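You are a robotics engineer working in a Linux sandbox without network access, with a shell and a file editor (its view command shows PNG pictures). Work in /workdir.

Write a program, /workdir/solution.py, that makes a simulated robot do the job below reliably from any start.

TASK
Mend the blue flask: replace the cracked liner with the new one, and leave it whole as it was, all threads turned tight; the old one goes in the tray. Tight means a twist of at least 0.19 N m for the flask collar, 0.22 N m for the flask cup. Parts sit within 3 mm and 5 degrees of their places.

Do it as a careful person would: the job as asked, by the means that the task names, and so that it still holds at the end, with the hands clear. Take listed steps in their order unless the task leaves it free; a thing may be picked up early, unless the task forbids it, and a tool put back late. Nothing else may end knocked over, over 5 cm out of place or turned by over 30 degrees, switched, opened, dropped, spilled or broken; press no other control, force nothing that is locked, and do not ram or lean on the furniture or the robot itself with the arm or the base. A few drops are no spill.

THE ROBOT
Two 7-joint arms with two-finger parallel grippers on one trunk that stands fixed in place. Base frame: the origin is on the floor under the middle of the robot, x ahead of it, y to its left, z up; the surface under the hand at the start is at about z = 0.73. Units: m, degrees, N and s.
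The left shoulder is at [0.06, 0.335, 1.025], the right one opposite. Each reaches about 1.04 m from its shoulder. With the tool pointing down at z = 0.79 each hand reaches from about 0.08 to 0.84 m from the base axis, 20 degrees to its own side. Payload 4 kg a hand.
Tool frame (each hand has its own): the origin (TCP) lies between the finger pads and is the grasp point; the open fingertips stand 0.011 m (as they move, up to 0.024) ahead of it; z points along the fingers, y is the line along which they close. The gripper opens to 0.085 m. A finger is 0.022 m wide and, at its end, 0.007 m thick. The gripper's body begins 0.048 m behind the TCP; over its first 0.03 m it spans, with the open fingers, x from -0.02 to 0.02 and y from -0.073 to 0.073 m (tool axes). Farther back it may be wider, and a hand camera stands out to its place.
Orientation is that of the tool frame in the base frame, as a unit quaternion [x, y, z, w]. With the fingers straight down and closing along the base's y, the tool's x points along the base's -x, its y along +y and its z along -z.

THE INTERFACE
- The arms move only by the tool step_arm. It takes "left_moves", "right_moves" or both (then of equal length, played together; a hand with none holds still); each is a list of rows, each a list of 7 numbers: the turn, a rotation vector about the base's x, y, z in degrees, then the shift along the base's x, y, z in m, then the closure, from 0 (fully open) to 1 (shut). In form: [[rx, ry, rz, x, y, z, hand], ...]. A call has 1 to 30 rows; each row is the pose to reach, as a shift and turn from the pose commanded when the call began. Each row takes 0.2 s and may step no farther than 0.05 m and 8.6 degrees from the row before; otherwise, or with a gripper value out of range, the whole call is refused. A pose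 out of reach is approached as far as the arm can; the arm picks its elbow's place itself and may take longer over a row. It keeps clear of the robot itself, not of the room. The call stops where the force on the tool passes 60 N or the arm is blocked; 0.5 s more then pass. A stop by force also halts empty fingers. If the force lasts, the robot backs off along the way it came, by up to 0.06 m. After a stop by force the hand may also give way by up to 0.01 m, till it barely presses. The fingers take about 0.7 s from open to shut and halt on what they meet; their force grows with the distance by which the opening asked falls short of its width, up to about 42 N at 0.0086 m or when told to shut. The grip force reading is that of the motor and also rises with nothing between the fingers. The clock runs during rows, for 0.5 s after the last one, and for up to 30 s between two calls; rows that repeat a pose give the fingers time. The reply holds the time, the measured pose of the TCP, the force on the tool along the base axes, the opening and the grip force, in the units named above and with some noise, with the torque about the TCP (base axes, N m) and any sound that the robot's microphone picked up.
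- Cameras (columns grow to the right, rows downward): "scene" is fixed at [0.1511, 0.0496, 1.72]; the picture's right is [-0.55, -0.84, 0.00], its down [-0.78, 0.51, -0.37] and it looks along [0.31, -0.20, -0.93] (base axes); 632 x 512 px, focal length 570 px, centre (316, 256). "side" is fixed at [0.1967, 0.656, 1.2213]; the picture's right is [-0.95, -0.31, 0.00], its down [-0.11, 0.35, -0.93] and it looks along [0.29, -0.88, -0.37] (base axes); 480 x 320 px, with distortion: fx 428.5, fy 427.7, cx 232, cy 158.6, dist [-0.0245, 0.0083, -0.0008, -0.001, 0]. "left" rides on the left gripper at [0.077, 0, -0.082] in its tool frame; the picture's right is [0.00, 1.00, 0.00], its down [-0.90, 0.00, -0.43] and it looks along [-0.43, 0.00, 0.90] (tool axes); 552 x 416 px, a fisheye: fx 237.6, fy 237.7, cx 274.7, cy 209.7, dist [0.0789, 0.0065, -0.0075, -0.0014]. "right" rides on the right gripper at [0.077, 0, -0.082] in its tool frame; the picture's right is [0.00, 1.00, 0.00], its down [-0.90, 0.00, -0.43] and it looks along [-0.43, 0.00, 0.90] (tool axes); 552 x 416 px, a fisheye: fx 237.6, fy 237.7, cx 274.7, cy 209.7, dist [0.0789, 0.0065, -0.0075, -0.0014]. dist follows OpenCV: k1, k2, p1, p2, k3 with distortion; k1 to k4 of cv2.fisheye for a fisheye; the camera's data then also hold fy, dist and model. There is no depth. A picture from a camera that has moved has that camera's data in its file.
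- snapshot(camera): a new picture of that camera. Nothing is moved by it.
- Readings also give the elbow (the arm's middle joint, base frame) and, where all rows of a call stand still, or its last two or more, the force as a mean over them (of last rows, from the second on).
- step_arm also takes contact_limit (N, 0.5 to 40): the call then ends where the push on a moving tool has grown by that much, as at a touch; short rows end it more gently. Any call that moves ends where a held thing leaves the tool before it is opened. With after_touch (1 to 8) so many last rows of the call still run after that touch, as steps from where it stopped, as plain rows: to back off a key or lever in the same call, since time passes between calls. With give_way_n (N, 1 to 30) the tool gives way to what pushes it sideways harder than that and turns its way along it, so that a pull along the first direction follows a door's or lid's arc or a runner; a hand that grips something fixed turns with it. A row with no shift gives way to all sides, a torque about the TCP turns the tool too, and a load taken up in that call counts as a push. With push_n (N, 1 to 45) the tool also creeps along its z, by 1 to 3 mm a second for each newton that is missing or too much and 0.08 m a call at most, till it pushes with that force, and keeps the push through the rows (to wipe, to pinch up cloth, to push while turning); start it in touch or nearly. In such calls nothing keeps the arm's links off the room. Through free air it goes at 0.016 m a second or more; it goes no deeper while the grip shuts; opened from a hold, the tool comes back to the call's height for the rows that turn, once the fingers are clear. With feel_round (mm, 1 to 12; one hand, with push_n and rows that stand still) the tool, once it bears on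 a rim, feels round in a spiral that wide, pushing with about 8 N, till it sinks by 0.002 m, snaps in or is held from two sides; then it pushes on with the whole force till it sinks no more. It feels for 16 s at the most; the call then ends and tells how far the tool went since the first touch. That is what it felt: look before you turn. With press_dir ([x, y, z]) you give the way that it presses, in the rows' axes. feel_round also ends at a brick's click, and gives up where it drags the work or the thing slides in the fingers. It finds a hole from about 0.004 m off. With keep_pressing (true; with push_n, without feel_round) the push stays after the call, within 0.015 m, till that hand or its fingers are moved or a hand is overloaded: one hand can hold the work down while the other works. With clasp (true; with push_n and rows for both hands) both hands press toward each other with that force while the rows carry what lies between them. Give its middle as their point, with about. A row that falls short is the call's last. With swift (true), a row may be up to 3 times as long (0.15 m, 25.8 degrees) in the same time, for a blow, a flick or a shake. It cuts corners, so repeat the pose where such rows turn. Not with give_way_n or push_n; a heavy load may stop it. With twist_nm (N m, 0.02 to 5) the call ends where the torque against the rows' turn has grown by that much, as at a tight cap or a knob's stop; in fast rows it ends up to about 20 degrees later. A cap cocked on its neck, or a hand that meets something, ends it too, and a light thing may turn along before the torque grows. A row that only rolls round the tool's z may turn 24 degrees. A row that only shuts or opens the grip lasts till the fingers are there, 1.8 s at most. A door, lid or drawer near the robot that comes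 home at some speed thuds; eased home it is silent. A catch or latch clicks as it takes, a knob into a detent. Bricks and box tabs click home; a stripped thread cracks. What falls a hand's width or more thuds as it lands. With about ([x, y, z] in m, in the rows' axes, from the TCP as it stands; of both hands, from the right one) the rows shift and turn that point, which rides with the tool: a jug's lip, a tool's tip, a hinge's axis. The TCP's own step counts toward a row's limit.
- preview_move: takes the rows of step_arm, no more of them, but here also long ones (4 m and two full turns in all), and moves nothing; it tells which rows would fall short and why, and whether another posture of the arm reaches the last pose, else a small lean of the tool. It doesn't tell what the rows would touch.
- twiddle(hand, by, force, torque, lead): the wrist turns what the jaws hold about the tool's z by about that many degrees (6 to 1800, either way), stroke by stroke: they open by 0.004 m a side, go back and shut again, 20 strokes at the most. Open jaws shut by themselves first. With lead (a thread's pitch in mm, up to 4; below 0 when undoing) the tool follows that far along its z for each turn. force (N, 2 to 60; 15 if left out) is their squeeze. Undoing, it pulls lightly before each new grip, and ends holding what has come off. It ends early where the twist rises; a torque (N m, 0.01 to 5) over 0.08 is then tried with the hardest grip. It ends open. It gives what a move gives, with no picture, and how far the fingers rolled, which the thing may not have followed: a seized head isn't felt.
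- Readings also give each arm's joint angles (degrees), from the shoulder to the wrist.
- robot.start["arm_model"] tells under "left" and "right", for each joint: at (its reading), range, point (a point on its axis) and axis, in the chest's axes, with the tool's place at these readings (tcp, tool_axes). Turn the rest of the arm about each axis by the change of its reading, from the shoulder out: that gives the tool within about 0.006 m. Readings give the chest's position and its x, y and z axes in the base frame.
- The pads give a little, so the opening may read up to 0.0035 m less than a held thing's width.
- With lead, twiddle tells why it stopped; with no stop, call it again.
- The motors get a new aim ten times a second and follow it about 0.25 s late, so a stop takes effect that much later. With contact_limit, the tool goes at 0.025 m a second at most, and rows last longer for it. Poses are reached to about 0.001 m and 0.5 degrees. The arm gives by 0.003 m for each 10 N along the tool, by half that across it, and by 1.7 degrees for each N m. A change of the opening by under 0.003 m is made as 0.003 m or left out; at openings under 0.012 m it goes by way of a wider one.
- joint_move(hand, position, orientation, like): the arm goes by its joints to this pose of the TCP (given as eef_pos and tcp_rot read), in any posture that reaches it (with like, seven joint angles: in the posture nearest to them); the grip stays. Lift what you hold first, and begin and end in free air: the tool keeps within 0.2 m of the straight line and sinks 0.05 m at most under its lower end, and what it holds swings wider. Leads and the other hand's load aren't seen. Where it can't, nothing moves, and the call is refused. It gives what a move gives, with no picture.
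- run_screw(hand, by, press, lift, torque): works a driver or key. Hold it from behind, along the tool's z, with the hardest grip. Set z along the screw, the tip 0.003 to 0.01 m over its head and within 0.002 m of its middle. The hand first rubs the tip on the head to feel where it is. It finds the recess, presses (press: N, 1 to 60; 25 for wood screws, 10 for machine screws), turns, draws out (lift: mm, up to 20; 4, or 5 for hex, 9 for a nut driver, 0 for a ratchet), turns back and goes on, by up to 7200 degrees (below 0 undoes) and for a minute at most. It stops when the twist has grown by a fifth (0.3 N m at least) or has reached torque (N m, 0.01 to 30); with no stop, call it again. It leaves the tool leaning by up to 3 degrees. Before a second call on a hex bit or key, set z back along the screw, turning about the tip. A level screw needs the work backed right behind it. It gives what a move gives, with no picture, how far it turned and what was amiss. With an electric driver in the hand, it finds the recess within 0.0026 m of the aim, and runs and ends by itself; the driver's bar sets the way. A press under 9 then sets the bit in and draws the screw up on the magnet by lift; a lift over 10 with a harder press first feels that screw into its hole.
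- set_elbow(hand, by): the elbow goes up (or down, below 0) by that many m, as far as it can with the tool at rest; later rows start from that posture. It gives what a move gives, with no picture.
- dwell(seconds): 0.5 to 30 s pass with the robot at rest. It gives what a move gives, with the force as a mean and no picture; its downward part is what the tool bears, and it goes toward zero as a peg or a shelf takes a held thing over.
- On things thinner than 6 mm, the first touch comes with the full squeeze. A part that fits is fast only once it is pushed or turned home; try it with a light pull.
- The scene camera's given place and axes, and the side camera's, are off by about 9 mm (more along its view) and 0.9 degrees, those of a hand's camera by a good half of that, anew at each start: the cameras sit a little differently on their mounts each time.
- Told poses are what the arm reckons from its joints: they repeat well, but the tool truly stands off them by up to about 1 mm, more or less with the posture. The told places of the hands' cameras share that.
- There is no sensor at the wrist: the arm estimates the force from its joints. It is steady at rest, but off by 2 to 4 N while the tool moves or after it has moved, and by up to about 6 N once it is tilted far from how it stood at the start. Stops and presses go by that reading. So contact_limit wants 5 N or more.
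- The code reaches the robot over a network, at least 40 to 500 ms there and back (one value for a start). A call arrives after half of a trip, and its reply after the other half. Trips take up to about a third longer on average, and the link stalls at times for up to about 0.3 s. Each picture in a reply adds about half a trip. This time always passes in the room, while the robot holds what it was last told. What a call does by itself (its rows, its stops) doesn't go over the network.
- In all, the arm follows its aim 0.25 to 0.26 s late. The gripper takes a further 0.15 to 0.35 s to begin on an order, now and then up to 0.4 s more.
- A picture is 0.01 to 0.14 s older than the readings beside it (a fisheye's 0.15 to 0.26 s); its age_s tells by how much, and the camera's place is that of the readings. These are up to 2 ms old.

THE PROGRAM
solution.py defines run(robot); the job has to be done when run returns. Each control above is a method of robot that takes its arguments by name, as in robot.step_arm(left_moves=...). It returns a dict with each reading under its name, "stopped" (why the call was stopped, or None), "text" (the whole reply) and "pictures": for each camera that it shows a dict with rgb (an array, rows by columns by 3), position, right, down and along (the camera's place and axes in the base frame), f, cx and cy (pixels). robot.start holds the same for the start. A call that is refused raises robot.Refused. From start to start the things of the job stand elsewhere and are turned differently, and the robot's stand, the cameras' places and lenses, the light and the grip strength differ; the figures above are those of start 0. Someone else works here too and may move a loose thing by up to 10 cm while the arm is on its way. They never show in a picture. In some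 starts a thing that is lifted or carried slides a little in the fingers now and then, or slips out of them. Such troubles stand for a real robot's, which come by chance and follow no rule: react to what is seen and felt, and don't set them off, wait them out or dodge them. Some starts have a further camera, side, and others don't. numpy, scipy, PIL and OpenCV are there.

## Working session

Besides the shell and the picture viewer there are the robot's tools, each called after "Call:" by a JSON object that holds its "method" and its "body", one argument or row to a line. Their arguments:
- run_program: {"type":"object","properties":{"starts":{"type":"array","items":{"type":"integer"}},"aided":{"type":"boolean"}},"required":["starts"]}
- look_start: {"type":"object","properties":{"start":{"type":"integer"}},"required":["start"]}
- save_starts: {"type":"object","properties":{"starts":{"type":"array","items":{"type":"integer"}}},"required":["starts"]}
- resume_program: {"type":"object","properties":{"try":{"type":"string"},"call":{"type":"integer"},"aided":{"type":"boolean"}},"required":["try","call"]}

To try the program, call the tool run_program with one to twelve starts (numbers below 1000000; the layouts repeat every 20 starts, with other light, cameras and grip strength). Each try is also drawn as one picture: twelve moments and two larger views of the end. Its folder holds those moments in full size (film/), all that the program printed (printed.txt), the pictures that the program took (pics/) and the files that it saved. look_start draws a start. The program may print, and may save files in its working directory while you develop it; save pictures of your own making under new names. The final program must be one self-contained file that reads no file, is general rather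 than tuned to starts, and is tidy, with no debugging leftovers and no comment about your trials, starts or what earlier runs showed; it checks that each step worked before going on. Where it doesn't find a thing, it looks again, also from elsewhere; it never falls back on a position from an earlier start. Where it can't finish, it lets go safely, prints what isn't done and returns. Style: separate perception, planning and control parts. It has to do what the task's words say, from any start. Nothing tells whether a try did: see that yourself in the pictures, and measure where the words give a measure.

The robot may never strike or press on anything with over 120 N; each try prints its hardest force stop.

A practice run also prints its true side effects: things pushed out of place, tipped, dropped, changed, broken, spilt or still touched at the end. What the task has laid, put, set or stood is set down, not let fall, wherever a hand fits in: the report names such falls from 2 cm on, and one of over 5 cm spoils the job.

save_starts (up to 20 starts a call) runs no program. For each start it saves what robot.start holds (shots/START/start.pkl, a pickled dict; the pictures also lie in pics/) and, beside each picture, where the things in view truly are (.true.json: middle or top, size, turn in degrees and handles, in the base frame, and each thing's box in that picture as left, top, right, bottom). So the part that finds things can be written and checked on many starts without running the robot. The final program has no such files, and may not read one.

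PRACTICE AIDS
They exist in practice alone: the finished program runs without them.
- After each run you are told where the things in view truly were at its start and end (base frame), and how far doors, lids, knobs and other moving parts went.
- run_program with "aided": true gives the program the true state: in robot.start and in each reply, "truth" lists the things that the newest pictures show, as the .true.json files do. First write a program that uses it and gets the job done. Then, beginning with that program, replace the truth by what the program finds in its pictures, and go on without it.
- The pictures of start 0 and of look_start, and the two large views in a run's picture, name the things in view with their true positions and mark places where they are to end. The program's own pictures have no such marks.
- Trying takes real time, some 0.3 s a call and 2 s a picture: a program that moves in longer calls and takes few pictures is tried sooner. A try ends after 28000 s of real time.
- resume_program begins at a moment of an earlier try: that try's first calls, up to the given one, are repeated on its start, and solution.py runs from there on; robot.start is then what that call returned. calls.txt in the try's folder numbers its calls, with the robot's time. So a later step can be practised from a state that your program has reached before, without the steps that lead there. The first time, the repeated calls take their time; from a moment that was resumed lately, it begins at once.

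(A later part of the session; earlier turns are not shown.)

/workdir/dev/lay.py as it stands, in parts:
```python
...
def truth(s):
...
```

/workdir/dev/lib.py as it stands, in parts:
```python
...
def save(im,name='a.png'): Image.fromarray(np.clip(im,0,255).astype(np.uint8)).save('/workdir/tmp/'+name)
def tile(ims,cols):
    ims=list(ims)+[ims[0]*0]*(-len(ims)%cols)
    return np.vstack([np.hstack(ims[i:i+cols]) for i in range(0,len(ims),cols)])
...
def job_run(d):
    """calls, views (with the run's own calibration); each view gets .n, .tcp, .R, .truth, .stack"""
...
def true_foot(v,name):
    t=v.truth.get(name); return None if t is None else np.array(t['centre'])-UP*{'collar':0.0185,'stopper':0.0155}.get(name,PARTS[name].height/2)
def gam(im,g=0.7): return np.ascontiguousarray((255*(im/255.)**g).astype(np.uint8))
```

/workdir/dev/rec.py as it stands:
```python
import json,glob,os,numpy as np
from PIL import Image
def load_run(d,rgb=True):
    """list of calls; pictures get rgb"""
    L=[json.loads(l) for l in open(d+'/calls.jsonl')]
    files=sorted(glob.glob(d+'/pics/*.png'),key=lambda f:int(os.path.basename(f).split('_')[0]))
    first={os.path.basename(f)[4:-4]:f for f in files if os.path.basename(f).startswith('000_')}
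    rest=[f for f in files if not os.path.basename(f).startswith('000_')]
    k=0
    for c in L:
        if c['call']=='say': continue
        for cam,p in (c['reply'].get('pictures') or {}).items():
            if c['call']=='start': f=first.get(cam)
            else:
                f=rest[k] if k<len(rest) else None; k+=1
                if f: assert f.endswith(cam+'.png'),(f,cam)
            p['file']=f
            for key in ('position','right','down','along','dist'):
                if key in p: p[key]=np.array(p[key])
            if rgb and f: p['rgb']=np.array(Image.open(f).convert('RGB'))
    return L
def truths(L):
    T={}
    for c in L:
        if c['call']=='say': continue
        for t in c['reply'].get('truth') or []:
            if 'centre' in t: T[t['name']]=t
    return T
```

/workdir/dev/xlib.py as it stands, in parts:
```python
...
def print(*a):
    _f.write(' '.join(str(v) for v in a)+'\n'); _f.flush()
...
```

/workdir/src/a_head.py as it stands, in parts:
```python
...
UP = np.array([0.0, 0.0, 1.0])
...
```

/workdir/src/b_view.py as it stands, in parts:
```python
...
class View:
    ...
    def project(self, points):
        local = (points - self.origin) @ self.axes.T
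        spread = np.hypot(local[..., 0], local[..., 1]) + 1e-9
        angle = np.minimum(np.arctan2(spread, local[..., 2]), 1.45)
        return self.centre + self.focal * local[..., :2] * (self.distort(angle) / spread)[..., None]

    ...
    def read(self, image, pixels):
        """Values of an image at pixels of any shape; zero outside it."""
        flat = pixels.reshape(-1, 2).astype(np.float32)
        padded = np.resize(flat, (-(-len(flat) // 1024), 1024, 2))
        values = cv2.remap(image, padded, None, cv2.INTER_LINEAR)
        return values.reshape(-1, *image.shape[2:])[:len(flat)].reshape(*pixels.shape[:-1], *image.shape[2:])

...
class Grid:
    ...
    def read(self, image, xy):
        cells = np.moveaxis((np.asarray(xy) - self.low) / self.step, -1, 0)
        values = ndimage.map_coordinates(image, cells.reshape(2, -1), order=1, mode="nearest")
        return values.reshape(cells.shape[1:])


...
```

```bash
cd /workdir && ls runs | tail -30; cat dev/lib.py; python dev/show.py 018_start128 0 40 ct
```

```text
014_start121
014_start125
014_start129
015_start125
016_start122
016_start123
016_start124
016_start126
016_start127
016_start128
016_start130
016_start131
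016_start132
016_start133
016_start134
016_start135
017_start122
017_start124
018_start122
018_start123
018_start124
018_start126
018_start127
018_start128
018_start130
018_start131
018_start132
018_start133
018_start134
018_start135
import sys,glob,time; sys.path.insert(0,'/workdir/dev')
from rec import *
for _f in sorted(glob.glob('/workdir/src/*.py')): exec(compile(open(_f).read(),_f,'exec'))
say=print
np.set_printoptions(suppress=True,precision=2,linewidth=220)
def views_of(L,cams=None):
    cams=cams or {'left':Camera(),'right':Camera()}; V=[]; gap={}
    for c in L:
        if c['call']=='say': continue
        for h in cams:
            gap[h]=c['reply'].get(h+'_finger_gap',gap.get(h))
            p=(c['reply'].get('pictures') or {}).get(h)
            if p and 'rgb' in p:
                v=View(p,cams[h],gap[h]); v.hand=h; v.call=c; V.append(v)
    return V,cams
def save(im,name='a.png'): Image.fromarray(np.clip(im,0,255).astype(np.uint8)).save('/workdir/tmp/'+name)
def tile(ims,cols):
    ims=list(ims)+[ims[0]*0]*(-len(ims)%cols)
    return np.vstack([np.hstack(ims[i:i+cols]) for i in range(0,len(ims),cols)])
import pickle
def survey(d):
    L=load_run(d); cal=pickle.load(open('/workdir/tmp/cal.pkl','rb'))[d]; C={h:Camera() for h in cal}
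    for h in C: C[h].mount,C[h].wood=cal[h]
    return L,views_of(L,C)[0],truths(L)
def draw(v,shape,pose,im=None,col=(255,0,0)):
    im=v.picture['rgb'].copy() if im is None else im
    P,_=contour(shape,pose,v.origin); u=v.project(P); ok=v.read(v.clear,u)>0.5
    for a in u[ok].round().astype(int): im[a[1],a[0]]=col
    return im
import re
def job_run(d):
    """calls, views (with the run's own calibration); each view gets .n, .tcp, .R, .truth, .stack"""
    d=glob.glob('/workdir/runs/*'+d+'*')[-1] if not d.startswith('/') else d
    L=load_run(d); C={h:Camera() for h in('left','right')}; table=0.73
    for c in L:
        if c['call']=='say' and c['text'].startswith('cal '):
            x=np.array([float(v) for v in re.findall(r'-?\d+\.\d*(?:e-?\d+)?',c['text'])]); table=x[0]
            C['left'].mount,C['left'].wood,C['right'].mount,C['right'].wood=x[1:7],x[7:9],x[9:15],x[15:17]
    V=[]; R={}
    for c in L:
        if c['call']=='say': continue
        R.update(c['reply'])
        for h in C:
            p=(c['reply'].get('pictures') or {}).get(h)
            if p and 'rgb' in p:
                v=View(p,C[h],R[h+'_finger_gap']); v.hand=h; v.n=c['n']; v.stack=c['stack']; v.table=table
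                v.tcp=np.array(R[h+'_eef_pos']); v.R=Rotation.from_quat(R[h+'_tcp_rot']).as_matrix(); v.readings=dict(R)
                v.truth={t['name'].replace('flask ',''):t for t in c['reply'].get('truth') or [] if 'centre' in t}; V.append(v)
    return L,V
PARTS={p.name:p for p in(CUP,COLLAR,STOPPER,NEW_LINER,OLD_LINER,CASING)}
def true_foot(v,name):
    t=v.truth.get(name); return None if t is None else np.array(t['centre'])-UP*{'collar':0.0185,'stopper':0.0155}.get(name,PARTS[name].height/2)
def gam(im,g=0.7): return np.ascontiguousarray((255*(im/255.)**g).astype(np.uint8))
0 |    T | casing (0.36, 0.012, 0.805) t0 y-123 | new liner (0.416, 0.187, 0.817) t0 y169 | cup (0.36, 0.012, 0.896) t0 y-123 | tray (0.415, -0.19, 0.745) t0 y-90
1 3s mend/survey/change_posture l [0.3496, 0.1382, 1.1847] F [-1.6, -0.4, -1.1] gap 0.0852  
2 6s mend/survey/change_posture r [0.3595, -0.1107, 1.1739] F [0.7, 1.2, 0.4] gap 0.0852  
3 9s mend/survey/move r [0.4201, -0.1313, 1.0796] F [-1.6, -0.4, 1.2] gap 0.0852  
6 14s mend/survey/move r [0.5298, -0.119, 1.1198] F [0.7, 0.8, 0.9] gap 0.0852  
9 16s mend/survey/move r [0.52, -0.1602, 1.0509] F [0.6, -0.1, 0.3] gap 0.0852  
12 21s mend/survey/move r [0.4607, -0.11, 1.0593] F [0.6, -0.7, 0.3] gap 0.0852  
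15 25s mend/survey/move r [0.4194, -0.1598, 1.0801] F [0.6, 2.2, 0.8] gap 0.0852  
18 28s mend/survey/move r [0.3999, -0.2604, 1.1] F [0.3, 0.5, 0.0] gap 0.0852  
18 28s calib 3093 0.2621042370439443 [0.7991 0.725  1.1224 0.5003 0.7469 0.5691]
18 28s find flask [((0.5), [0.36, 0.012])]
18 28s find new liner [((0.35), [0.4154, 0.1863])]
18 28s tray 0.89 0.35 Tray(xy=array([ 0.418, -0.19 ]), yaw=np.int64(0))
18 28s cal 0.7315440156051809 [-0.0936  0.0153  0.1693  0.0002  0.0041 -0.0058] [0.1451 0.5482] [ 0.0031  0.2431  0.5375  0.0027 -0.0032 -0.0049] [0.0863 0.4904]
18 28s plan 0.012 8 0.8017554964734328
18 28s hold Hold(azimuth=-75, spot=array([0.36 , 0.012]), lift=0.0) Arm(side=1) [0.5  0.02]
19 41s fly/go/move l [0.4157, 0.1856, 1.0009] F [-0.4, 0.1, -0.2] gap 0.0852  
21 43s fly/go/move l [0.4139, 0.1866, 0.9754] F [0.4, 0.0, -0.2] gap 0.0852  
23 45s close_on/set_gap/rows l [0.4138, 0.1864, 0.9762] F [-0.6, -0.3, 0.9] gap 0.0572  
24 46s close_on/go/move l [0.4139, 0.1856, 0.9348] F [0.0, -0.3, 0.2] gap 0.0572  
25 48s close_on/feel/move l [0.4147, 0.1854, 0.9117] F [-1.0, -1.2, 1.8] gap 0.0572  
26 50s grip/set_gap/rows l [0.4148, 0.1856, 0.9118] F [-1.0, -1.2, 2.0] gap 0.0324  
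27 |    T | new liner (0.416, 0.187, 0.833) t0 y169
27 52s bring/go/move l [0.4147, 0.1855, 0.9271] F [0.0, 0.4, -1.9] gap 0.0324  
28 |    T | new liner (0.501, 0.019, 0.831) t0 y156
28 54s bring/go/move l [0.4999, 0.0189, 0.9261] F [-0.5, 0.5, -0.6] gap 0.032  
29 54s tray 0.96 1.2 Tray(xy=array([ 0.414, -0.19 ]), yaw=np.int64(0))
29 54s find flask [((0.01), [0.3989, -0.1066])]
30 |    T | new liner (0.501, 0.019, 0.817) t0 y156
30 57s set_down/feel/move l [0.5, 0.0193, 0.912] F [-0.2, -0.6, 0.8] gap 0.032 stopped in row 6 (left hand): the force on the tool changed by as much 
30 57s down new liner True [-0.0004 -0.002   0.0002]
31 58s let_go/set_gap/rows l [0.5, 0.0193, 0.9119] F [-0.3, -0.6, 0.7] gap 0.0576  
32 60s let_go/go/move l [0.5004, 0.02, 1.0023] F [-0.5, -1.6, -1.2] gap 0.0576  
33 63s take_hold/go/move l [0.3995, 0.3, 1.0985] F [-0.9, -2.2, -1.4] gap 0.0576  
34 64s take_hold/set_gap/rows l [0.3997, 0.2995, 1.0985] F [-1.0, -2.1, -1.3] gap 0.0852  
35 75s mend/take_hold/change_posture l [0.4203, 0.2195, 1.1003] F [1.2, -2.4, -0.8] gap 0.0852  
36 77s take_hold/go/move l [0.348, 0.1528, 1.0231] F [0.5, -4.3, -1.6] gap 0.0852  
```

```bash
cd /workdir && for r in runs/018_start*; do echo == $r; python dev/show.py /workdir/$r | grep -E "MOVED|TIGHT|down |seat |height|still on|hold |shift" | cut -c1-110 | sed 's/Hold(//' ; done | head -330
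```

```text
== runs/018_start122
18 32s hold azimuth=-75, spot=array([0.48, 0.06]), lift=0.015) Arm(side=1) [0.36 0.14]
30 62s down new liner True [ 0.0009  0.0002 -0.0001]
48 103s shift True [0.0004 0.0001 0.    ]
78 187s down cup True [0.0002 0.0002 0.0003]
98 232s down stopper True [ 0.0005  0.     -0.0001]
134 333s down collar True [-0.      0.0003  0.0003]
154 379s down cracked liner True [0.0004 0.0006 0.0001]
178 431s seat new liner True [ 0.0004 -0.     -0.0001]
179 431s height new liner [-0.001  -0.0002  0.0012] 0.12
182 435s height new liner [-0.0008 -0.0008  0.    ] 0.12
201 480s seat collar True [ 0.001  -0.0003  0.0059]
202 480s height collar [ 0.0004 -0.0006  0.0058] 0.28
254 587s TIGHT at -4
257 590s height collar [ 0.     -0.0008  0.    ] 0.39
275 630s seat stopper True [ 0.0005 -0.0001  0.    ]
276 630s height stopper [ 0.0004 -0.0001  0.0003] 0.28
279 634s height stopper [ 0.0007 -0.0004  0.0061] 0.15
297 678s seat cup True [-0.0002 -0.0002  0.006 ]
298 678s height cup [-0.0006  0.0001  0.0064] 0.52
328 750s TIGHT at -2
331 753s height cup [-0.001   0.0011  0.0006] 0.62
336 764s shift True [ 0.0001 -0.0009  0.0002]
== runs/018_start123
18 32s hold azimuth=-85, spot=array([ 0.4686, -0.076 ]), lift=0.0) None [ 0.5897 -0.0826]
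55 140s down cup True [-0.0006  0.0005  0.0001]
74 181s down stopper True [-0.0003 -0.     -0.0001]
109 272s down collar True [ 0.0001  0.0004 -0.0007]
128 311s down cracked liner True [-0.0001 -0.0002  0.0001]
152 359s seat new liner True [0.0004 0.0004 0.0001]
153 359s height new liner [-0.0006 -0.0002  0.0003] 0.12
156 362s height new liner [-0.0007  0.0003 -0.0009] 0.15
174 403s seat collar True [ 0.0007 -0.0006  0.006 ]
175 403s height collar [ 0.0004 -0.0007  0.0058] 0.28
236 510s TIGHT at -1
239 514s height collar [ 0.0001 -0.0003 -0.0003] 0.38
258 554s seat stopper True [ 0.0005 -0.      0.0002]
259 554s height stopper [-0.0004  0.0004  0.    ] 0.29
262 557s height stopper [-0.0001 -0.0002  0.    ] 0.4
282 603s seat cup True [-0.0002  0.0006  0.0064]
283 603s height cup [0.     0.0007 0.0061] 0.56
342 699s TIGHT at 2
345 702s height cup [-0.0002  0.0013  0.0003] 0.63
== runs/018_start124
18 26s hold azimuth=-75, spot=array([0.36, 0.1 ]), lift=0.015) Arm(side=1) [ 0.36 -0.1 ]
31 58s down new liner True [ 0.0008 -0.0001 -0.    ]
49 97s shift True [0.0004 0.0002 0.0005]
79 172s down cup True [ 0.0002  0.0003 -0.0005]
99 210s down stopper True [0.0002 0.0004 0.    ]
134 299s down collar True [ 0.0001 -0.0003  0.0004]
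154 339s down cracked liner True [-0.0003 -0.0002  0.0001]
176 380s seat new liner True [0.0003 0.0003 0.0002]
177 380s height new liner [ 0.0016 -0.0004  0.    ] 0.13
180 383s height new liner [ 0.0003 -0.0007 -0.0003] 0.12
200 422s seat collar True [0.0007 0.0008 0.0141]
201 422s height collar [ 0.0007 -0.0006  0.007 ] 0.13
254 510s TIGHT at -7
257 513s height collar [-0.0001 -0.0001 -0.0003] 0.39
276 548s seat stopper True [ 0.0003  0.0003 -0.0001]
277 548s height stopper [-0.0008 -0.0014 -0.0009] 0.18
280 551s height stopper [ 0.0002 -0.0002  0.0061] 0.17
298 589s seat cup True [-0.0006  0.0005  0.0061]
299 589s height cup [0.     0.0003 0.0064] 0.54
330 651s TIGHT at -4
333 653s height cup [-0.0004  0.001   0.0006] 0.57
338 664s shift True [ 0.0007 -0.0003 -0.0004]
== runs/018_start126
18 26s hold azimuth=-75, spot=array([0.4377, 0.0334]), lift=0.0) Arm(side=-1) [ 0.54 -0.06]
30 55s down new liner True [0.0008 0.0003 0.0003]
72 156s down cup True [-0.0002 -0.0005 -0.    ]
92 194s down stopper True [ 0.0003 -0.0001 -0.    ]
127 282s down collar True [ 0.0004  0.0005 -0.    ]
148 322s down cracked liner True [0.0005 0.0005 0.    ]
170 363s seat new liner True [-0.0003  0.      0.0003]
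171 363s height new liner [ 0.0001 -0.0005  0.0006] 0.12
174 366s height new liner [-0.0004  0.0003  0.0009] 0.11
191 401s seat collar True [ 0.0002 -0.0001  0.0062]
192 401s height collar [0.0004 0.     0.0061] 0.3
232 483s TIGHT at -5
235 486s height collar [ 0.0001 -0.0003 -0.0003] 0.34
255 522s seat stopper True [ 0.0003  0.0009 -0.0002]
256 522s height stopper [0.    0.    0.007] 0.0
258 540s seat stopper True [-0.0012  0.0008 -0.0002]
259 540s height stopper [0.    0.    0.007] 0.0
261 559s seat stopper True [-0.0042  0.0007 -0.0001]
262 559s height stopper [-0.0005 -0.0009  0.0025] 0.09
265 562s height stopper [0.0007 0.0007 0.0079] 0.0
284 600s seat cup True [ 0.0012 -0.0005  0.0066]
285 600s height cup [0.     0.0004 0.0061] 0.46
319 662s TIGHT at -3
322 665s height cup [0.0004 0.0002 0.0003] 0.6
== runs/018_start127
18 24s hold azimuth=-85, spot=array([0.494, 0.02 ]), lift=0.0) Arm(side=1) [0.36 0.1 ]
30 48s down new liner True [0.0006 0.0003 0.0004]
71 144s down cup True [ 0.0003  0.0009 -0.0001]
91 178s down stopper True [-0.0008  0.0005 -0.0001]
126 263s down collar True [-0.0005 -0.0001 -0.    ]
146 300s down cracked liner True [0.001  0.0017 0.    ]
169 341s seat new liner True [0.0004 0.0006 0.0001]
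170 341s height new liner [ 0.0004 -0.0027  0.0012] 0.14
173 344s height new liner [ 0.0007  0.001  -0.0012] 0.13
190 378s seat collar True [0.0005 0.0008 0.0119]
191 378s height collar [-0.0004  0.0002  0.0115] 0.17
193 397s seat collar True [-0.0014  0.0006  0.0062]
194 397s height collar [-0.0005 -0.001   0.0061] 0.2
222 461s TIGHT at -1
225 464s height collar [-0.0005 -0.0006  0.0003] 0.37
244 497s seat stopper True [-0.0005  0.0011 -0.0001]
245 497s height stopper [-0.0019 -0.0002 -0.0009] 0.21
248 499s height stopper [-0.0001  0.0001  0.0058] 0.16
267 537s seat cup True [ 0.0002 -0.0007  0.0061]
268 537s height cup [-0.0004  0.0007  0.0067] 0.5
294 590s TIGHT at -3
297 592s height cup [0.0004 0.0009 0.0006] 0.62
== runs/018_start128
18 28s hold azimuth=-75, spot=array([0.36 , 0.012]), lift=0.0) Arm(side=1) [0.5  0.02]
30 57s down new liner True [-0.0004 -0.002   0.0002]
== runs/018_start130
18 27s hold azimuth=-75, spot=array([0.384, 0.064]), lift=0.0) None [0.4811 0.1643]
54 125s down cup True [-0.0001  0.0008  0.0001]
74 160s down stopper True [ 0.0005 -0.     -0.    ]
109 245s down collar True [-0.0002  0.0008 -0.0002]
129 281s down cracked liner True [0.0007 0.0009 0.0002]
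152 322s seat new liner True [ 0.0011  0.0005 -0.0001]
153 322s height new liner [-0.0007  0.0007 -0.0006] 0.12
156 325s height new liner [-0.0008  0.0001 -0.0003] 0.13
173 358s seat collar True [-0.     -0.0001  0.0063]
174 358s height collar [0.0004 0.0002 0.0061] 0.26
202 430s TIGHT at 2
205 433s height collar [-0.0006  0.0005 -0.0009] 0.29
224 465s seat stopper True [0.0002 0.0009 0.    ]
225 465s height stopper [ 0.0002 -0.0001  0.    ] 0.21
228 468s height stopper [ 0.0001  0.0004 -0.0003] 0.39
248 507s seat cup True [-0.0005  0.0003  0.0063]
249 507s height cup [ 0.0002 -0.0002  0.0058] 0.49
281 564s TIGHT at -8
284 567s height cup [0.0001 0.0007 0.0003] 0.53
== runs/018_start131
18 30s hold azimuth=-95, spot=array([ 0.58, -0.06]), lift=0.015) None [0.496 0.074]
32 74s shift True [ 0.0001 -0.0002  0.0003]
61 150s down cup True [ 0.0001 -0.      0.0003]
82 193s down stopper True [-0.0002  0.     -0.0003]
117 284s down collar True [ 0.001  -0.0003  0.    ]
137 325s down cracked liner True [0.0007 0.0004 0.    ]
159 370s seat new liner True [0.0007 0.0005 0.    ]
160 370s height new liner [-0.0004  0.0015  0.0009] 0.16
163 373s height new liner [-0.0005 -0.001   0.    ] 0.13
180 412s seat collar True [ 0.0003 -0.0003  0.0059]
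181 412s height collar [ 0.0002 -0.0002  0.0061] 0.29
212 496s TIGHT at -3
215 499s height collar [ 0.0002 -0.0005  0.    ] 0.39
235 541s seat stopper True [0.0001 0.0001 0.    ]
236 541s height stopper [-0.0011  0.0007  0.0052] 0.09
238 561s seat stopper True [ 0.0006  0.0006 -0.0003]
239 561s height stopper [-0.0017 -0.0002 -0.0012] 0.18
242 565s height stopper [0.0004 0.0007 0.0058] 0.11
261 607s seat cup True [0.0002 0.0002 0.0061]
262 607s height cup [0.0004 0.0004 0.0061] 0.53
292 673s TIGHT at -5
295 676s height cup [0.0002 0.0002 0.    ] 0.6
300 686s shift True [ 0.0007 -0.0002  0.0003]
== runs/018_start132
18 27s hold azimuth=-75, spot=array([0.38 , 0.166]), lift=0.0) None [ 0.3577 -0.0237]
54 125s down cup True [0.0003 0.0007 0.0003]
74 163s down stopper True [ 0.0005  0.0003 -0.0002]
109 245s down collar True [0.0007 0.0001 0.0007]
129 283s down cracked liner True [ 0.0005 -0.0015  0.    ]
152 324s seat new liner True [0.0002 0.0001 0.0002]
153 324s height new liner [-0.0018  0.0007  0.0015] 0.14
156 327s height new liner [-0.0005  0.0007  0.0012] 0.13
174 362s seat collar True [-0.0003 -0.0001  0.0062]
175 362s height collar [0.0005 0.0004 0.0061] 0.25
210 434s TIGHT at -8
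213 437s height collar [ 0.0004 -0.0008 -0.0006] 0.32
231 470s seat stopper True [0.0001 0.0005 0.0005]
232 470s height stopper [ 0.0018  0.0004 -0.0012] 0.23
235 473s height stopper [-0.0006  0.0001  0.    ] 0.41
253 509s seat cup True [-0.0006 -0.0001  0.0062]
254 509s height cup [-0.0004  0.0002  0.0061] 0.43
293 575s TIGHT at -10
296 577s height cup [-0.0004  0.0013  0.0003] 0.52
== runs/018_start133
18 23s hold azimuth=-75, spot=array([0.5 , 0.04]), lift=0.015) Arm(side=1) [0.36 0.06]
30 46s down new liner True [-0.0002  0.0002  0.0001]
48 78s shift True [ 0.0002 -0.0006  0.0002]
78 149s down cup True [ 0.0006  0.0005 -0.0002]
98 183s down stopper True [ 0.0004 -0.0003  0.0001]
134 270s down collar True [0.0004 0.     0.0001]
154 308s down cracked liner True [ 0.0008  0.0011 -0.0003]
177 347s seat new liner True [-0.0001  0.001  -0.0003]
178 347s height new liner [ 0.0007 -0.0008  0.0003] 0.11
181 350s height new liner [-0.0002 -0.0004 -0.0009] 0.13
199 386s seat collar True [0.0004 0.0003 0.0058]
200 386s height collar [0.     0.0001 0.0058] 0.27
232 458s TIGHT at -2
235 460s height collar [0.0003 0.0002 0.    ] 0.41
254 492s seat stopper True [-0.0003 -0.0002  0.0004]
255 492s height stopper [ 0.0008 -0.0003  0.0037] 0.14
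257 510s seat stopper True [0.0004 0.001  0.0002]
258 510s height stopper [0.0008 0.0006 0.0058] 0.12
260 528s seat stopper True [0.0011 0.0067 0.0008]
261 528s height stopper [-0.0002 -0.0003  0.0028] 0.12
264 531s height stopper [ 0.0017 -0.0012  0.0025] 0.29
283 568s seat cup True [-0.0006 -0.0002  0.0067]
284 568s height cup [ 0.0009 -0.0004  0.0067] 0.49
336 643s TIGHT at -15
339 646s height cup [-0.001  -0.0004  0.0006] 0.56
344 653s shift True [ 0.0005 -0.0003  0.    ]
== runs/018_start134
18 36s hold azimuth=-85, spot=array([0.44, 0.1 ]), lift=0.015) Arm(side=1) [ 0.52 -0.02]
31 70s down new liner True [ 0.001  -0.0001  0.0005]
49 108s shift True [0.0005 0.     0.    ]
79 182s down cup True [ 0.0001  0.0003 -0.    ]
99 222s down stopper True [-0.0002  0.0005 -0.0001]
134 311s down collar True [-0.0006  0.0009  0.0004]
153 350s down cracked liner True [ 0.0004  0.0003 -0.    ]
176 393s seat new liner True [0.0018 0.001  0.    ]
177 393s height new liner [ 0.0005  0.0002 -0.0009] 0.12
180 396s height new liner [-0.0001  0.0002 -0.0009] 0.13
198 434s seat collar True [-0.0002  0.0003  0.0062]
199 434s height collar [0.     0.     0.0061] 0.26
241 521s TIGHT at -10
244 525s height collar [ 0.0001 -0.0004  0.    ] 0.41
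263 562s seat stopper True [ 0.0002 -0.0001 -0.0001]
264 562s height stopper [0.0007 0.0003 0.0003] 0.22
267 566s height stopper [ 0.0008 -0.0005  0.0003] 0.39
286 606s seat cup True [-0.0002  0.0005  0.006 ]
287 606s height cup [0.0002 0.0005 0.0061] 0.49
320 667s TIGHT at -6
323 670s height cup [0.0001 0.001  0.0003] 0.54
328 679s shift True [-0.0002 -0.0003 -0.0001]
== runs/018_start135
18 25s hold azimuth=-85, spot=array([ 0.3717, -0.0272]), lift=0.0) Arm(side=1) [0.48 0.06]
30 51s down new liner True [-0.0003 -0.0004 -0.0001]
71 148s down cup True [-0.0003 -0.0008 -0.0004]
92 187s down stopper True [0.0003 0.0001 0.    ]
127 270s down collar True [0.     0.0004 0.0012]
146 304s down cracked liner True [ 0.0013 -0.0003 -0.0001]
169 345s seat new liner True [ 0.001 -0.    -0.   ]
170 345s height new liner [-0.0002 -0.0001 -0.0009] 0.14
173 348s height new liner [-0.0007  0.0004 -0.0012] 0.13
192 385s seat collar True [0.0006 0.0006 0.014 ]
193 385s height collar [0.0003 0.0002 0.0143] 0.31
195 391s seat collar True [-0.0001  0.      0.006 ]
196 391s height collar [-0.0005 -0.0007  0.0061] 0.26
231 459s TIGHT at -6
234 462s height collar [-0.0008 -0.0004  0.    ] 0.39
255 502s seat stopper True [ 0.0005  0.0003 -0.0001]
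256 502s height stopper [-0.0011  0.0001  0.0055] 0.15
258 520s seat stopper True [ 0.0014 -0.0004 -0.0001]
259 520s height stopper [0.0005 0.0003 0.0055] 0.16
261 539s seat stopper True [0.0005 0.005  0.0002]
262 539s height stopper [-0.0001 -0.0002 -0.0003] 0.2
265 542s height stopper [ 0.0007 -0.0002  0.007 ] 0.17
283 579s seat cup True [ 0.0006 -0.0008  0.0061]
284 579s height cup [ 0.0001 -0.0003  0.0064] 0.52
315 636s TIGHT at -3
318 638s height cup [-0.0004 -0.0007  0.0003] 0.61
```

```bash
cd /workdir && ls runs/018_start122 runs/018_start122/pics | head -30; cat runs/018_start122/printed.txt | head; cat dev/rec.py; for f in runs/018_start122/*.txt; do echo $f; head -c 1500 $f; done
```

```text
runs/018_start122:
calls.jsonl
calls.txt
film
film.png
pics
printed.txt
solution.py

runs/018_start122/pics:
000_left.json
000_left.png
000_right.json
000_right.png
000_scene.json
000_scene.png
000_side.json
000_side.png
005_left.json
005_left.png
006_right.json
006_right.png
009_left.json
009_left.png
010_right.json
010_right.png
012_left.json
012_left.png
013_right.json
013_right.png
import json,glob,os,numpy as np
from PIL import Image
def load_run(d,rgb=True):
    """list of calls; pictures get rgb"""
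    L=[json.loads(l) for l in open(d+'/calls.jsonl')]
    files=sorted(glob.glob(d+'/pics/*.png'),key=lambda f:int(os.path.basename(f).split('_')[0]))
    first={os.path.basename(f)[4:-4]:f for f in files if os.path.basename(f).startswith('000_')}
    rest=[f for f in files if not os.path.basename(f).startswith('000_')]
    k=0
    for c in L:
        if c['call']=='say': continue
        for cam,p in (c['reply'].get('pictures') or {}).items():
            if c['call']=='start': f=first.get(cam)
            else:
                f=rest[k] if k<len(rest) else None; k+=1
                if f: assert f.endswith(cam+'.png'),(f,cam)
            p['file']=f
            for key in ('position','right','down','along','dist'):
                if key in p: p[key]=np.array(p[key])
            if rgb and f: p['rgb']=np.array(Image.open(f).convert('RGB'))
    return L
def truths(L):
    T={}
    for c in L:
        if c['call']=='say': continue
        for t in c['reply'].get('truth') or []:
            if 'centre' in t: T[t['name']]=t
    return T
runs/018_start122/calls.txt
1 3.8 s joint_move
2 7.1 s joint_move
3 10.1 s step_arm
4 10.6 s snapshot
5 11.2 s snapshot
6 15.4 s step_arm
7 15.8 s snapshot
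8 16.4 s snapshot
9 18.6 s step_arm
10 19.1 s snapshot
11 19.7 s snapshot
12 23.9 s step_arm
13 24.4 s snapshot
14 25.0 s snapshot
15 28.7 s step_arm
16 29.2 s snapshot
17 30.0 s snapshot
18 32.5 s step_arm
19 44.4 s step_arm
20 45.0 s snapshot
21 46.7 s step_arm
22 47.2 s snapshot
23 48.9 s step_arm
24 50.7 s step_arm
25 52.8 s step_arm
26 55.1 s step_arm
27 56.5 s step_arm
28 58.6 s step_arm
29 59.1 s snapshot
30 62.0 s step_arm
31 63.8 s step_arm
32 65.6 s step_arm
33 68.0 s step_arm
34 69.5 s step_arm
35 80.0 s joint_move
36 81.9 s step_arm
37 82.3 s snapshot
38 83.0 s snapshot
39 86.5 s step_arm
40 87.0 s snapshot
41 88.9 s step_arm
42 89.3 s snapshot
43 93.8 s step_arm
44 96.0 s step_arm
45 97.7 s step_arm
46 99.7 s step_arm
47 100.1 s snapshot
48 102.6 s step_arm
49 104.1 s step_arm
50 105.5 s step_arm
51 107.7 s step_arm
52 112.1 s step_arm
53 113.4 s step_arm
54 113.8 s snapshot
55 119.1 s step_arm
56 120.8 s step_arm
57 121.3 s snapshot
58 123.6 s step_arm
59 127.9 s step_arm
60 130.2 s step_arm
61 136.8 s step_arm
62 138.3 s step_arm
63 142.5 s step_arm
64 143.8 s step_arm
65 146.1 s step_arm
66 152.7 s step_arm
67 154.5 s step_arm
68 158.9 s step_arm
69 160.2 s step_arm
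70 162.4 s step_arm
71 169.1 s step_arm
72 170.8 s step_arm
73 172.8 s step_arm
74 174.6 s set_elbow
75 179.5 s step_arm
76 180.0 s snapshot
77 183.8 s step_arm
78 187.2 sruns/018_start122/printed.txt
```

```bash
cd /workdir && cat > dev/jumps.py <<'EOF'
# jumps.py runs...: things that moved while no hand was near them, and slides of held things
import sys,json,glob,re,numpy as np
np.set_printoptions(precision=3,suppress=True,linewidth=200)
for d in sorted(sum([glob.glob('/workdir/runs/*'+a+'*') for a in sys.argv[1:]],[])):
    try: f=open(d+'/calls.jsonl')
    except: continue
    last={}; near={}; R={}; out=[]; rel={}; ey=0
    for l in f:
        c=json.loads(l)
        if c['call']=='say': continue
        R.update(c['reply']); ey=min(ey,R['right_elbow'][1])
        for n,o in last.items():
            for h in('left','right'):
                if np.linalg.norm(np.array(R[h+'_eef_pos'])[:2]-o[:2])<0.04 and R[h+'_eef_pos'][2]-o[2]<0.125: near[n]=True
        for x in c['reply'].get('truth') or []:
            if 'centre' not in x: continue
            n=x['name']; v=np.array(x['centre']); 
            if n in last and np.linalg.norm(v-last[n])>0.004 and not near.get(n):
                out.append(f"  {c['n']} {'/'.join(c['stack'][1:4])} JUMP {n} {last[n]} -> {v} tilt {x.get('tilt')}")
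            if x.get('tilt',0)>3 and re.search('flask|liner',n): out.append(f"  {c['n']} TILT {n} {x['tilt']}")
            last[n]=v; near[n]=any(np.linalg.norm(np.array(R[h+'_eef_pos'])[:2]-v[:2])<0.04 and R[h+'_eef_pos'][2]-v[2]<0.125 for h in('left','right'))
        s=c['reply'].get('sound') or c['reply'].get('sounds')
        if s: out.append(f"  {c['n']} {'/'.join(c['stack'][1:4])} SOUND {s}")
        st=c['reply'].get('stopped')
        if st and not re.search('changed by as much|twist|torque',st): out.append(f"  {c['n']} STOP {st[:150]}")
    print(d.split('/')[-1],'elbow y',ey); print(*out[:12],sep='\n',end='\n' if out else '')
EOF
python dev/jumps.py 018_ 016_ 017_ 014_ 015_
```

```text
014_start120 elbow y -0.488
014_start121 elbow y -0.3509
014_start125 elbow y -0.3451
014_start129 elbow y -0.345
015_start125 elbow y -0.1182
  2 STOP stopped in row 2 (right hand): it sank and bears again, or is held from two sides; the commanded pose is now the measured one
016_start122 elbow y -0.3442
016_start123 elbow y -0.4911
016_start124 elbow y -0.3451
016_start126 elbow y -0.344
016_start127 elbow y -0.4012
016_start128 elbow y -0.345
016_start130 elbow y -0.3471
016_start131 elbow y -0.3509
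016_start132 elbow y -0.3461
016_start133 elbow y -0.3461
016_start134 elbow y -0.349
016_start135 elbow y -0.3449
017_start122 elbow y -0.345
  105 take_off/set_down/bring JUMP new liner [0.36  0.141 0.817] -> [0.362 0.153 0.819] tilt 8
  105 TILT new liner 8
  105 TILT flask stopper 9
  105 STOP stopped in row 7 (right hand): the force on the tool passed its limit at 88 N (the readings are from after the stop); the commanded pose is now the me
017_start124 elbow y -0.3461
  24 take_hold/pick_up/close_on JUMP leaflet [ 0.826 -0.048  0.863] -> [0.844 0.67  0.863] tilt 0
  25 take_hold/pick_up/close_on JUMP leaflet [0.844 0.67  0.863] -> [ 0.826 -0.048  0.863] tilt 0
  25 take_hold/pick_up/close_on JUMP leaflet [ 0.826 -0.048  0.863] -> [0.844 0.67  0.863] tilt 0
  26 take_hold/pick_up/close_on JUMP leaflet [0.844 0.67  0.863] -> [ 0.826 -0.048  0.863] tilt 0
  26 take_hold/pick_up/close_on JUMP leaflet [ 0.826 -0.048  0.863] -> [0.844 0.67  0.863] tilt 0
  27 take_hold/set_down/carry JUMP leaflet [0.844 0.67  0.863] -> [ 0.826 -0.048  0.863] tilt 0
  27 take_hold/set_down/carry JUMP leaflet [ 0.826 -0.048  0.863] -> [0.844 0.67  0.863] tilt 0
  40 take_hold/go/move JUMP leaflet [0.844 0.67  0.863] -> [ 0.826 -0.048  0.863] tilt 0
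018_start122 elbow y -0.399
018_start123 elbow y -0.4911
018_start124 elbow y -0.423
  24 take_hold/pick_up/close_on JUMP leaflet [ 0.826 -0.048  0.863] -> [0.844 0.67  0.863] tilt 0
  25 take_hold/pick_up/close_on JUMP leaflet [0.844 0.67  0.863] -> [ 0.826 -0.048  0.863] tilt 0
  25 take_hold/pick_up/close_on JUMP leaflet [ 0.826 -0.048  0.863] -> [0.844 0.67  0.863] tilt 0
  26 take_hold/pick_up/close_on JUMP leaflet [0.844 0.67  0.863] -> [ 0.826 -0.048  0.863] tilt 0
  26 take_hold/pick_up/close_on JUMP leaflet [ 0.826 -0.048  0.863] -> [0.844 0.67  0.863] tilt 0
  27 take_hold/set_down/carry JUMP leaflet [0.844 0.67  0.863] -> [ 0.826 -0.048  0.863] tilt 0
  27 take_hold/set_down/carry JUMP leaflet [ 0.826 -0.048  0.863] -> [0.844 0.67  0.863] tilt 0
  40 take_hold/go/move JUMP leaflet [0.844 0.67  0.863] -> [ 0.826 -0.048  0.863] tilt 0
018_start126 elbow y -0.3741
018_start127 elbow y -0.4012
018_start128 elbow y -0.346
018_start130 elbow y -0.3549
018_start131 elbow y -0.4191
018_start132 elbow y -0.3521
018_start133 elbow y -0.3981
018_start134 elbow y -0.3719
018_start135 elbow y -0.3709
  194 STOP stopped in row 2 (right hand): it sank and bears again, or is held from two sides; the commanded pose is now the measured one
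```

```bash
cd /workdir && cat > dev/jumps.py <<'EOF'
# jumps.py runs...: things that moved while no hand gripped them, and slides of held things
import sys,json,glob,re,numpy as np
from scipy.spatial.transform import Rotation
np.set_printoptions(precision=3,suppress=True,linewidth=200)
for d in sorted(sum([glob.glob('/workdir/runs/*'+a+'*') for a in sys.argv[1:]],[])):
    try: f=open(d+'/calls.jsonl')
    except: continue
    last={}; near={}; R={}; out=[]; rel={}; ey=0; clo={'left':0,'right':0}
    for l in f:
        c=json.loads(l)
        if c['call']=='say': continue
        R.update(c['reply']); ey=min(ey,R['right_elbow'][1])
        for h in clo:
            if h+'_moves' in c['args']: clo[h]=c['args'][h+'_moves'][-1][6]
        holder=lambda o:[h for h in clo if clo[h]==1 and np.linalg.norm(np.array(R[h+'_eef_pos'])[:2]-o[:2])<0.045 and R[h+'_eef_pos'][2]-o[2]<0.125]
        for n,o in last.items():
            if holder(o): near[n]=True
        for x in c['reply'].get('truth') or []:
            if 'centre' not in x or x['name']=='leaflet': continue
            n=x['name']; v=np.array(x['centre']); 
            if n in last and np.linalg.norm(v-last[n])>0.004 and not near.get(n):
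                out.append(f"  {c['n']} {'/'.join(c['stack'][1:4])} JUMP {n} {last[n]} -> {v} tilt {x.get('tilt')}")
            if x.get('tilt',0)>3 and re.search('flask|liner',n): out.append(f"  {c['n']} TILT {n} {x['tilt']}")
            last[n]=v; hs=holder(v); near[n]=bool(hs)
            if hs and 'carry' in c['stack'] and 'casing' not in n:
                h=hs[-1]; r=Rotation.from_quat(R[h+'_tcp_rot']).as_matrix().T@(v-R[h+'_eef_pos'])
                if np.hypot(*r[:2])<0.02 and not (h=='left' and abs(R['left_tcp_rot'][3])>0.2):
                    if n in rel and rel[n][1]>c['n']-8 and np.linalg.norm(r-rel[n][0])>0.003 and near.get(n): out.append(f"  {c['n']} {'/'.join(c['stack'][1:4])} SLIDE {n} {r-rel[n][0]}")
                    rel[n]=(r,c['n'])
        s=c['reply'].get('sound') or c['reply'].get('sounds')
        if s: out.append(f"  {c['n']} {'/'.join(c['stack'][1:4])} SOUND {s}")
        st=c['reply'].get('stopped')
        if st and not re.search('changed by as much|twist|torque|it sank',st): out.append(f"  {c['n']} STOP {st[:150]}")
    print(d.split('/')[-1],'elbow y',ey); print(*out[:12],sep='\n',end='\n' if out else '')
EOF
python dev/jumps.py 018_ 014_; python - <<'EOF'
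import json
for l in open('/workdir/runs/018_start122/calls.jsonl'):
    c=json.loads(l)
    if c['n']==30 and c['call']!='say':
        print(list(c['reply'])); print(c['reply']['text'][:1500]); print([ (t['name']) for t in c['reply']['truth']])
EOF
```

```text
014_start120 elbow y -0.488
014_start121 elbow y -0.3509
  114 take_off/set_down/carry SLIDE flask collar [ 0.001 -0.002  0.003]
  157 put_on/carry/bring SLIDE new liner [-0.    -0.     0.005]
014_start125 elbow y -0.3451
014_start129 elbow y -0.345
018_start122 elbow y -0.399
018_start123 elbow y -0.4911
018_start124 elbow y -0.423
018_start126 elbow y -0.3741
  281 put_on/carry/bring SLIDE flask stopper [-0.004 -0.005  0.   ]
  281 put_on/carry/bring SLIDE flask collar [-0.004 -0.006  0.   ]
018_start127 elbow y -0.4012
018_start128 elbow y -0.346
018_start130 elbow y -0.3549
018_start131 elbow y -0.4191
018_start132 elbow y -0.3521
018_start133 elbow y -0.3981
018_start134 elbow y -0.3719
018_start135 elbow y -0.3709
['stopped', 'text', 'time_s', 'left_eef_pos', 'left_tcp_rot', 'left_wrist_force', 'left_ft_torque', 'left_finger_gap', 'left_gripper_force', 'left_joint angles', 'left_elbow', 'right_eef_pos', 'right_tcp_rot', 'right_wrist_force', 'right_ft_torque', 'right_finger_gap', 'right_gripper_force', 'right_joint angles', 'right_elbow', "left joints allow a turn about the tool's z of", 'chest position', 'chest axes', 'stopped in row 6 (left hand)', 'truth', 'pictures']
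time_s: 62.0
left_eef_pos: [0.3606, 0.1407, 0.9111]
left_tcp_rot: [0.96, -0.281, 0.001, 0.001]
left_wrist_force: [-1.3, 0.0, 0.3]
left_ft_torque: [0.02, -0.25, -0.02]
left_finger_gap: 0.0327
left_gripper_force: 43.6
left_joint angles: [39.5, 16.3, 9.4, 115.2, -3.7, 48.6, 4.8]
left_elbow: [0.1551, 0.258, 1.4281]
right_eef_pos: [0.3999, -0.2601, 1.0995]
right_tcp_rot: [0.994, 0.109, -0.001, -0.001]
right_wrist_force: [0.1, 0.9, -0.4]
right_ft_torque: [-0.1, 0.15, -0.07]
right_finger_gap: 0.0853
right_gripper_force: 0.0
right_joint angles: [38.9, 4.5, 30.4, 92.4, -2.4, 83.7, 4.2]
right_elbow: [0.0919, -0.3119, 1.444]
left joints allow a turn about the tool's z of: [250.0, -250.0]
chest position: [-0.0, 0.0, 1.0247]
chest axes: [[1.0, 0.0, 0.0], [0.0, 1.0, 0.0], [0.0, 0.0, 1.0]]
stopped in row 6 (left hand): the force on the tool changed by as much as was asked; the commanded pose now lies on the row's line, as far along as the tool got
['flask casing', 'new liner', 'flask cup', 'tray', 'lemon box', 'tray', 'leaflet', 'lime box', 'teal mailer right inner wall', 'teal mailer right wall top']
```

```bash
cd /workdir && python dev/jumps.py 00 010_ 011_ 012_ 013_ 2>&1 | grep -v "elbow y" | head -30; ls runs | tr '\n' ' '
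```

```text
002_start9 003_start9 004_start9 005_start9 006_start9 007_start9 008_start9 009_start19 010_start21 010_start22 010_start25 010_start27 010_start28 010_start30 010_start32 010_start36 011_start9 012_start100 012_start101 012_start102 012_start103 012_start104 012_start105 012_start106 012_start107 012_start108 012_start109 013_start110 013_start111 013_start112 013_start113 013_start114 013_start115 013_start116 013_start117 013_start118 013_start119 013_start9 014_start120 014_start121 014_start125 014_start129 015_start125 016_start122 016_start123 016_start124 016_start126 016_start127 016_start128 016_start130 016_start131 016_start132 016_start133 016_start134 016_start135 017_start122 017_start124 018_start122 018_start123 018_start124 018_start126 018_start127 018_start128 018_start130 018_start131 018_start132 018_start133 018_start134 018_start135 
```

```bash
cd /workdir && cat > dev/t12.py <<'EOF'
exec(open('/workdir/dev/lib.py').read())
ims=[]
for d in sys.argv[1:]:
    L,V=job_run(d)
    vs=[v for v in V if v.hand=='left' and 'seat_error' in v.stack]
    vs=[v for v in vs if 'stopper' in v.truth and abs(v.truth['stopper']['centre'][2]-0.913)<0.004 and not ('cup' in v.truth and v.truth['cup']['centre'][2]>0.85)]
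    for v in (vs[0],vs[-1]):
        im=gam(v.picture['rgb'])
        u=v.project(true_foot(v,'stopper')+0.015*UP).round().astype(int)
        print(d,u)
        c=np.pad(im,((100,100),(100,100),(0,0)))[u[1]+100-70:u[1]+100+90,u[0]+100-100:u[0]+100+100]
        ims.append(cv2.resize(c,None,fx=1.5,fy=1.5))
save(tile(ims,4))
EOF
python dev/t12.py 018_start122 018_start126 018_start131 018_start133 018_start135 018_start130
```

```text
018_start122 [253  39]
018_start122 [253  38]
018_start126 [261  22]
018_start126 [267  23]
018_start131 [254  13]
018_start131 [259  14]
018_start133 [252  47]
018_start133 [256  48]
018_start135 [247  24]
018_start135 [248  24]
018_start130 [279  19]
018_start130 [279  19]
```

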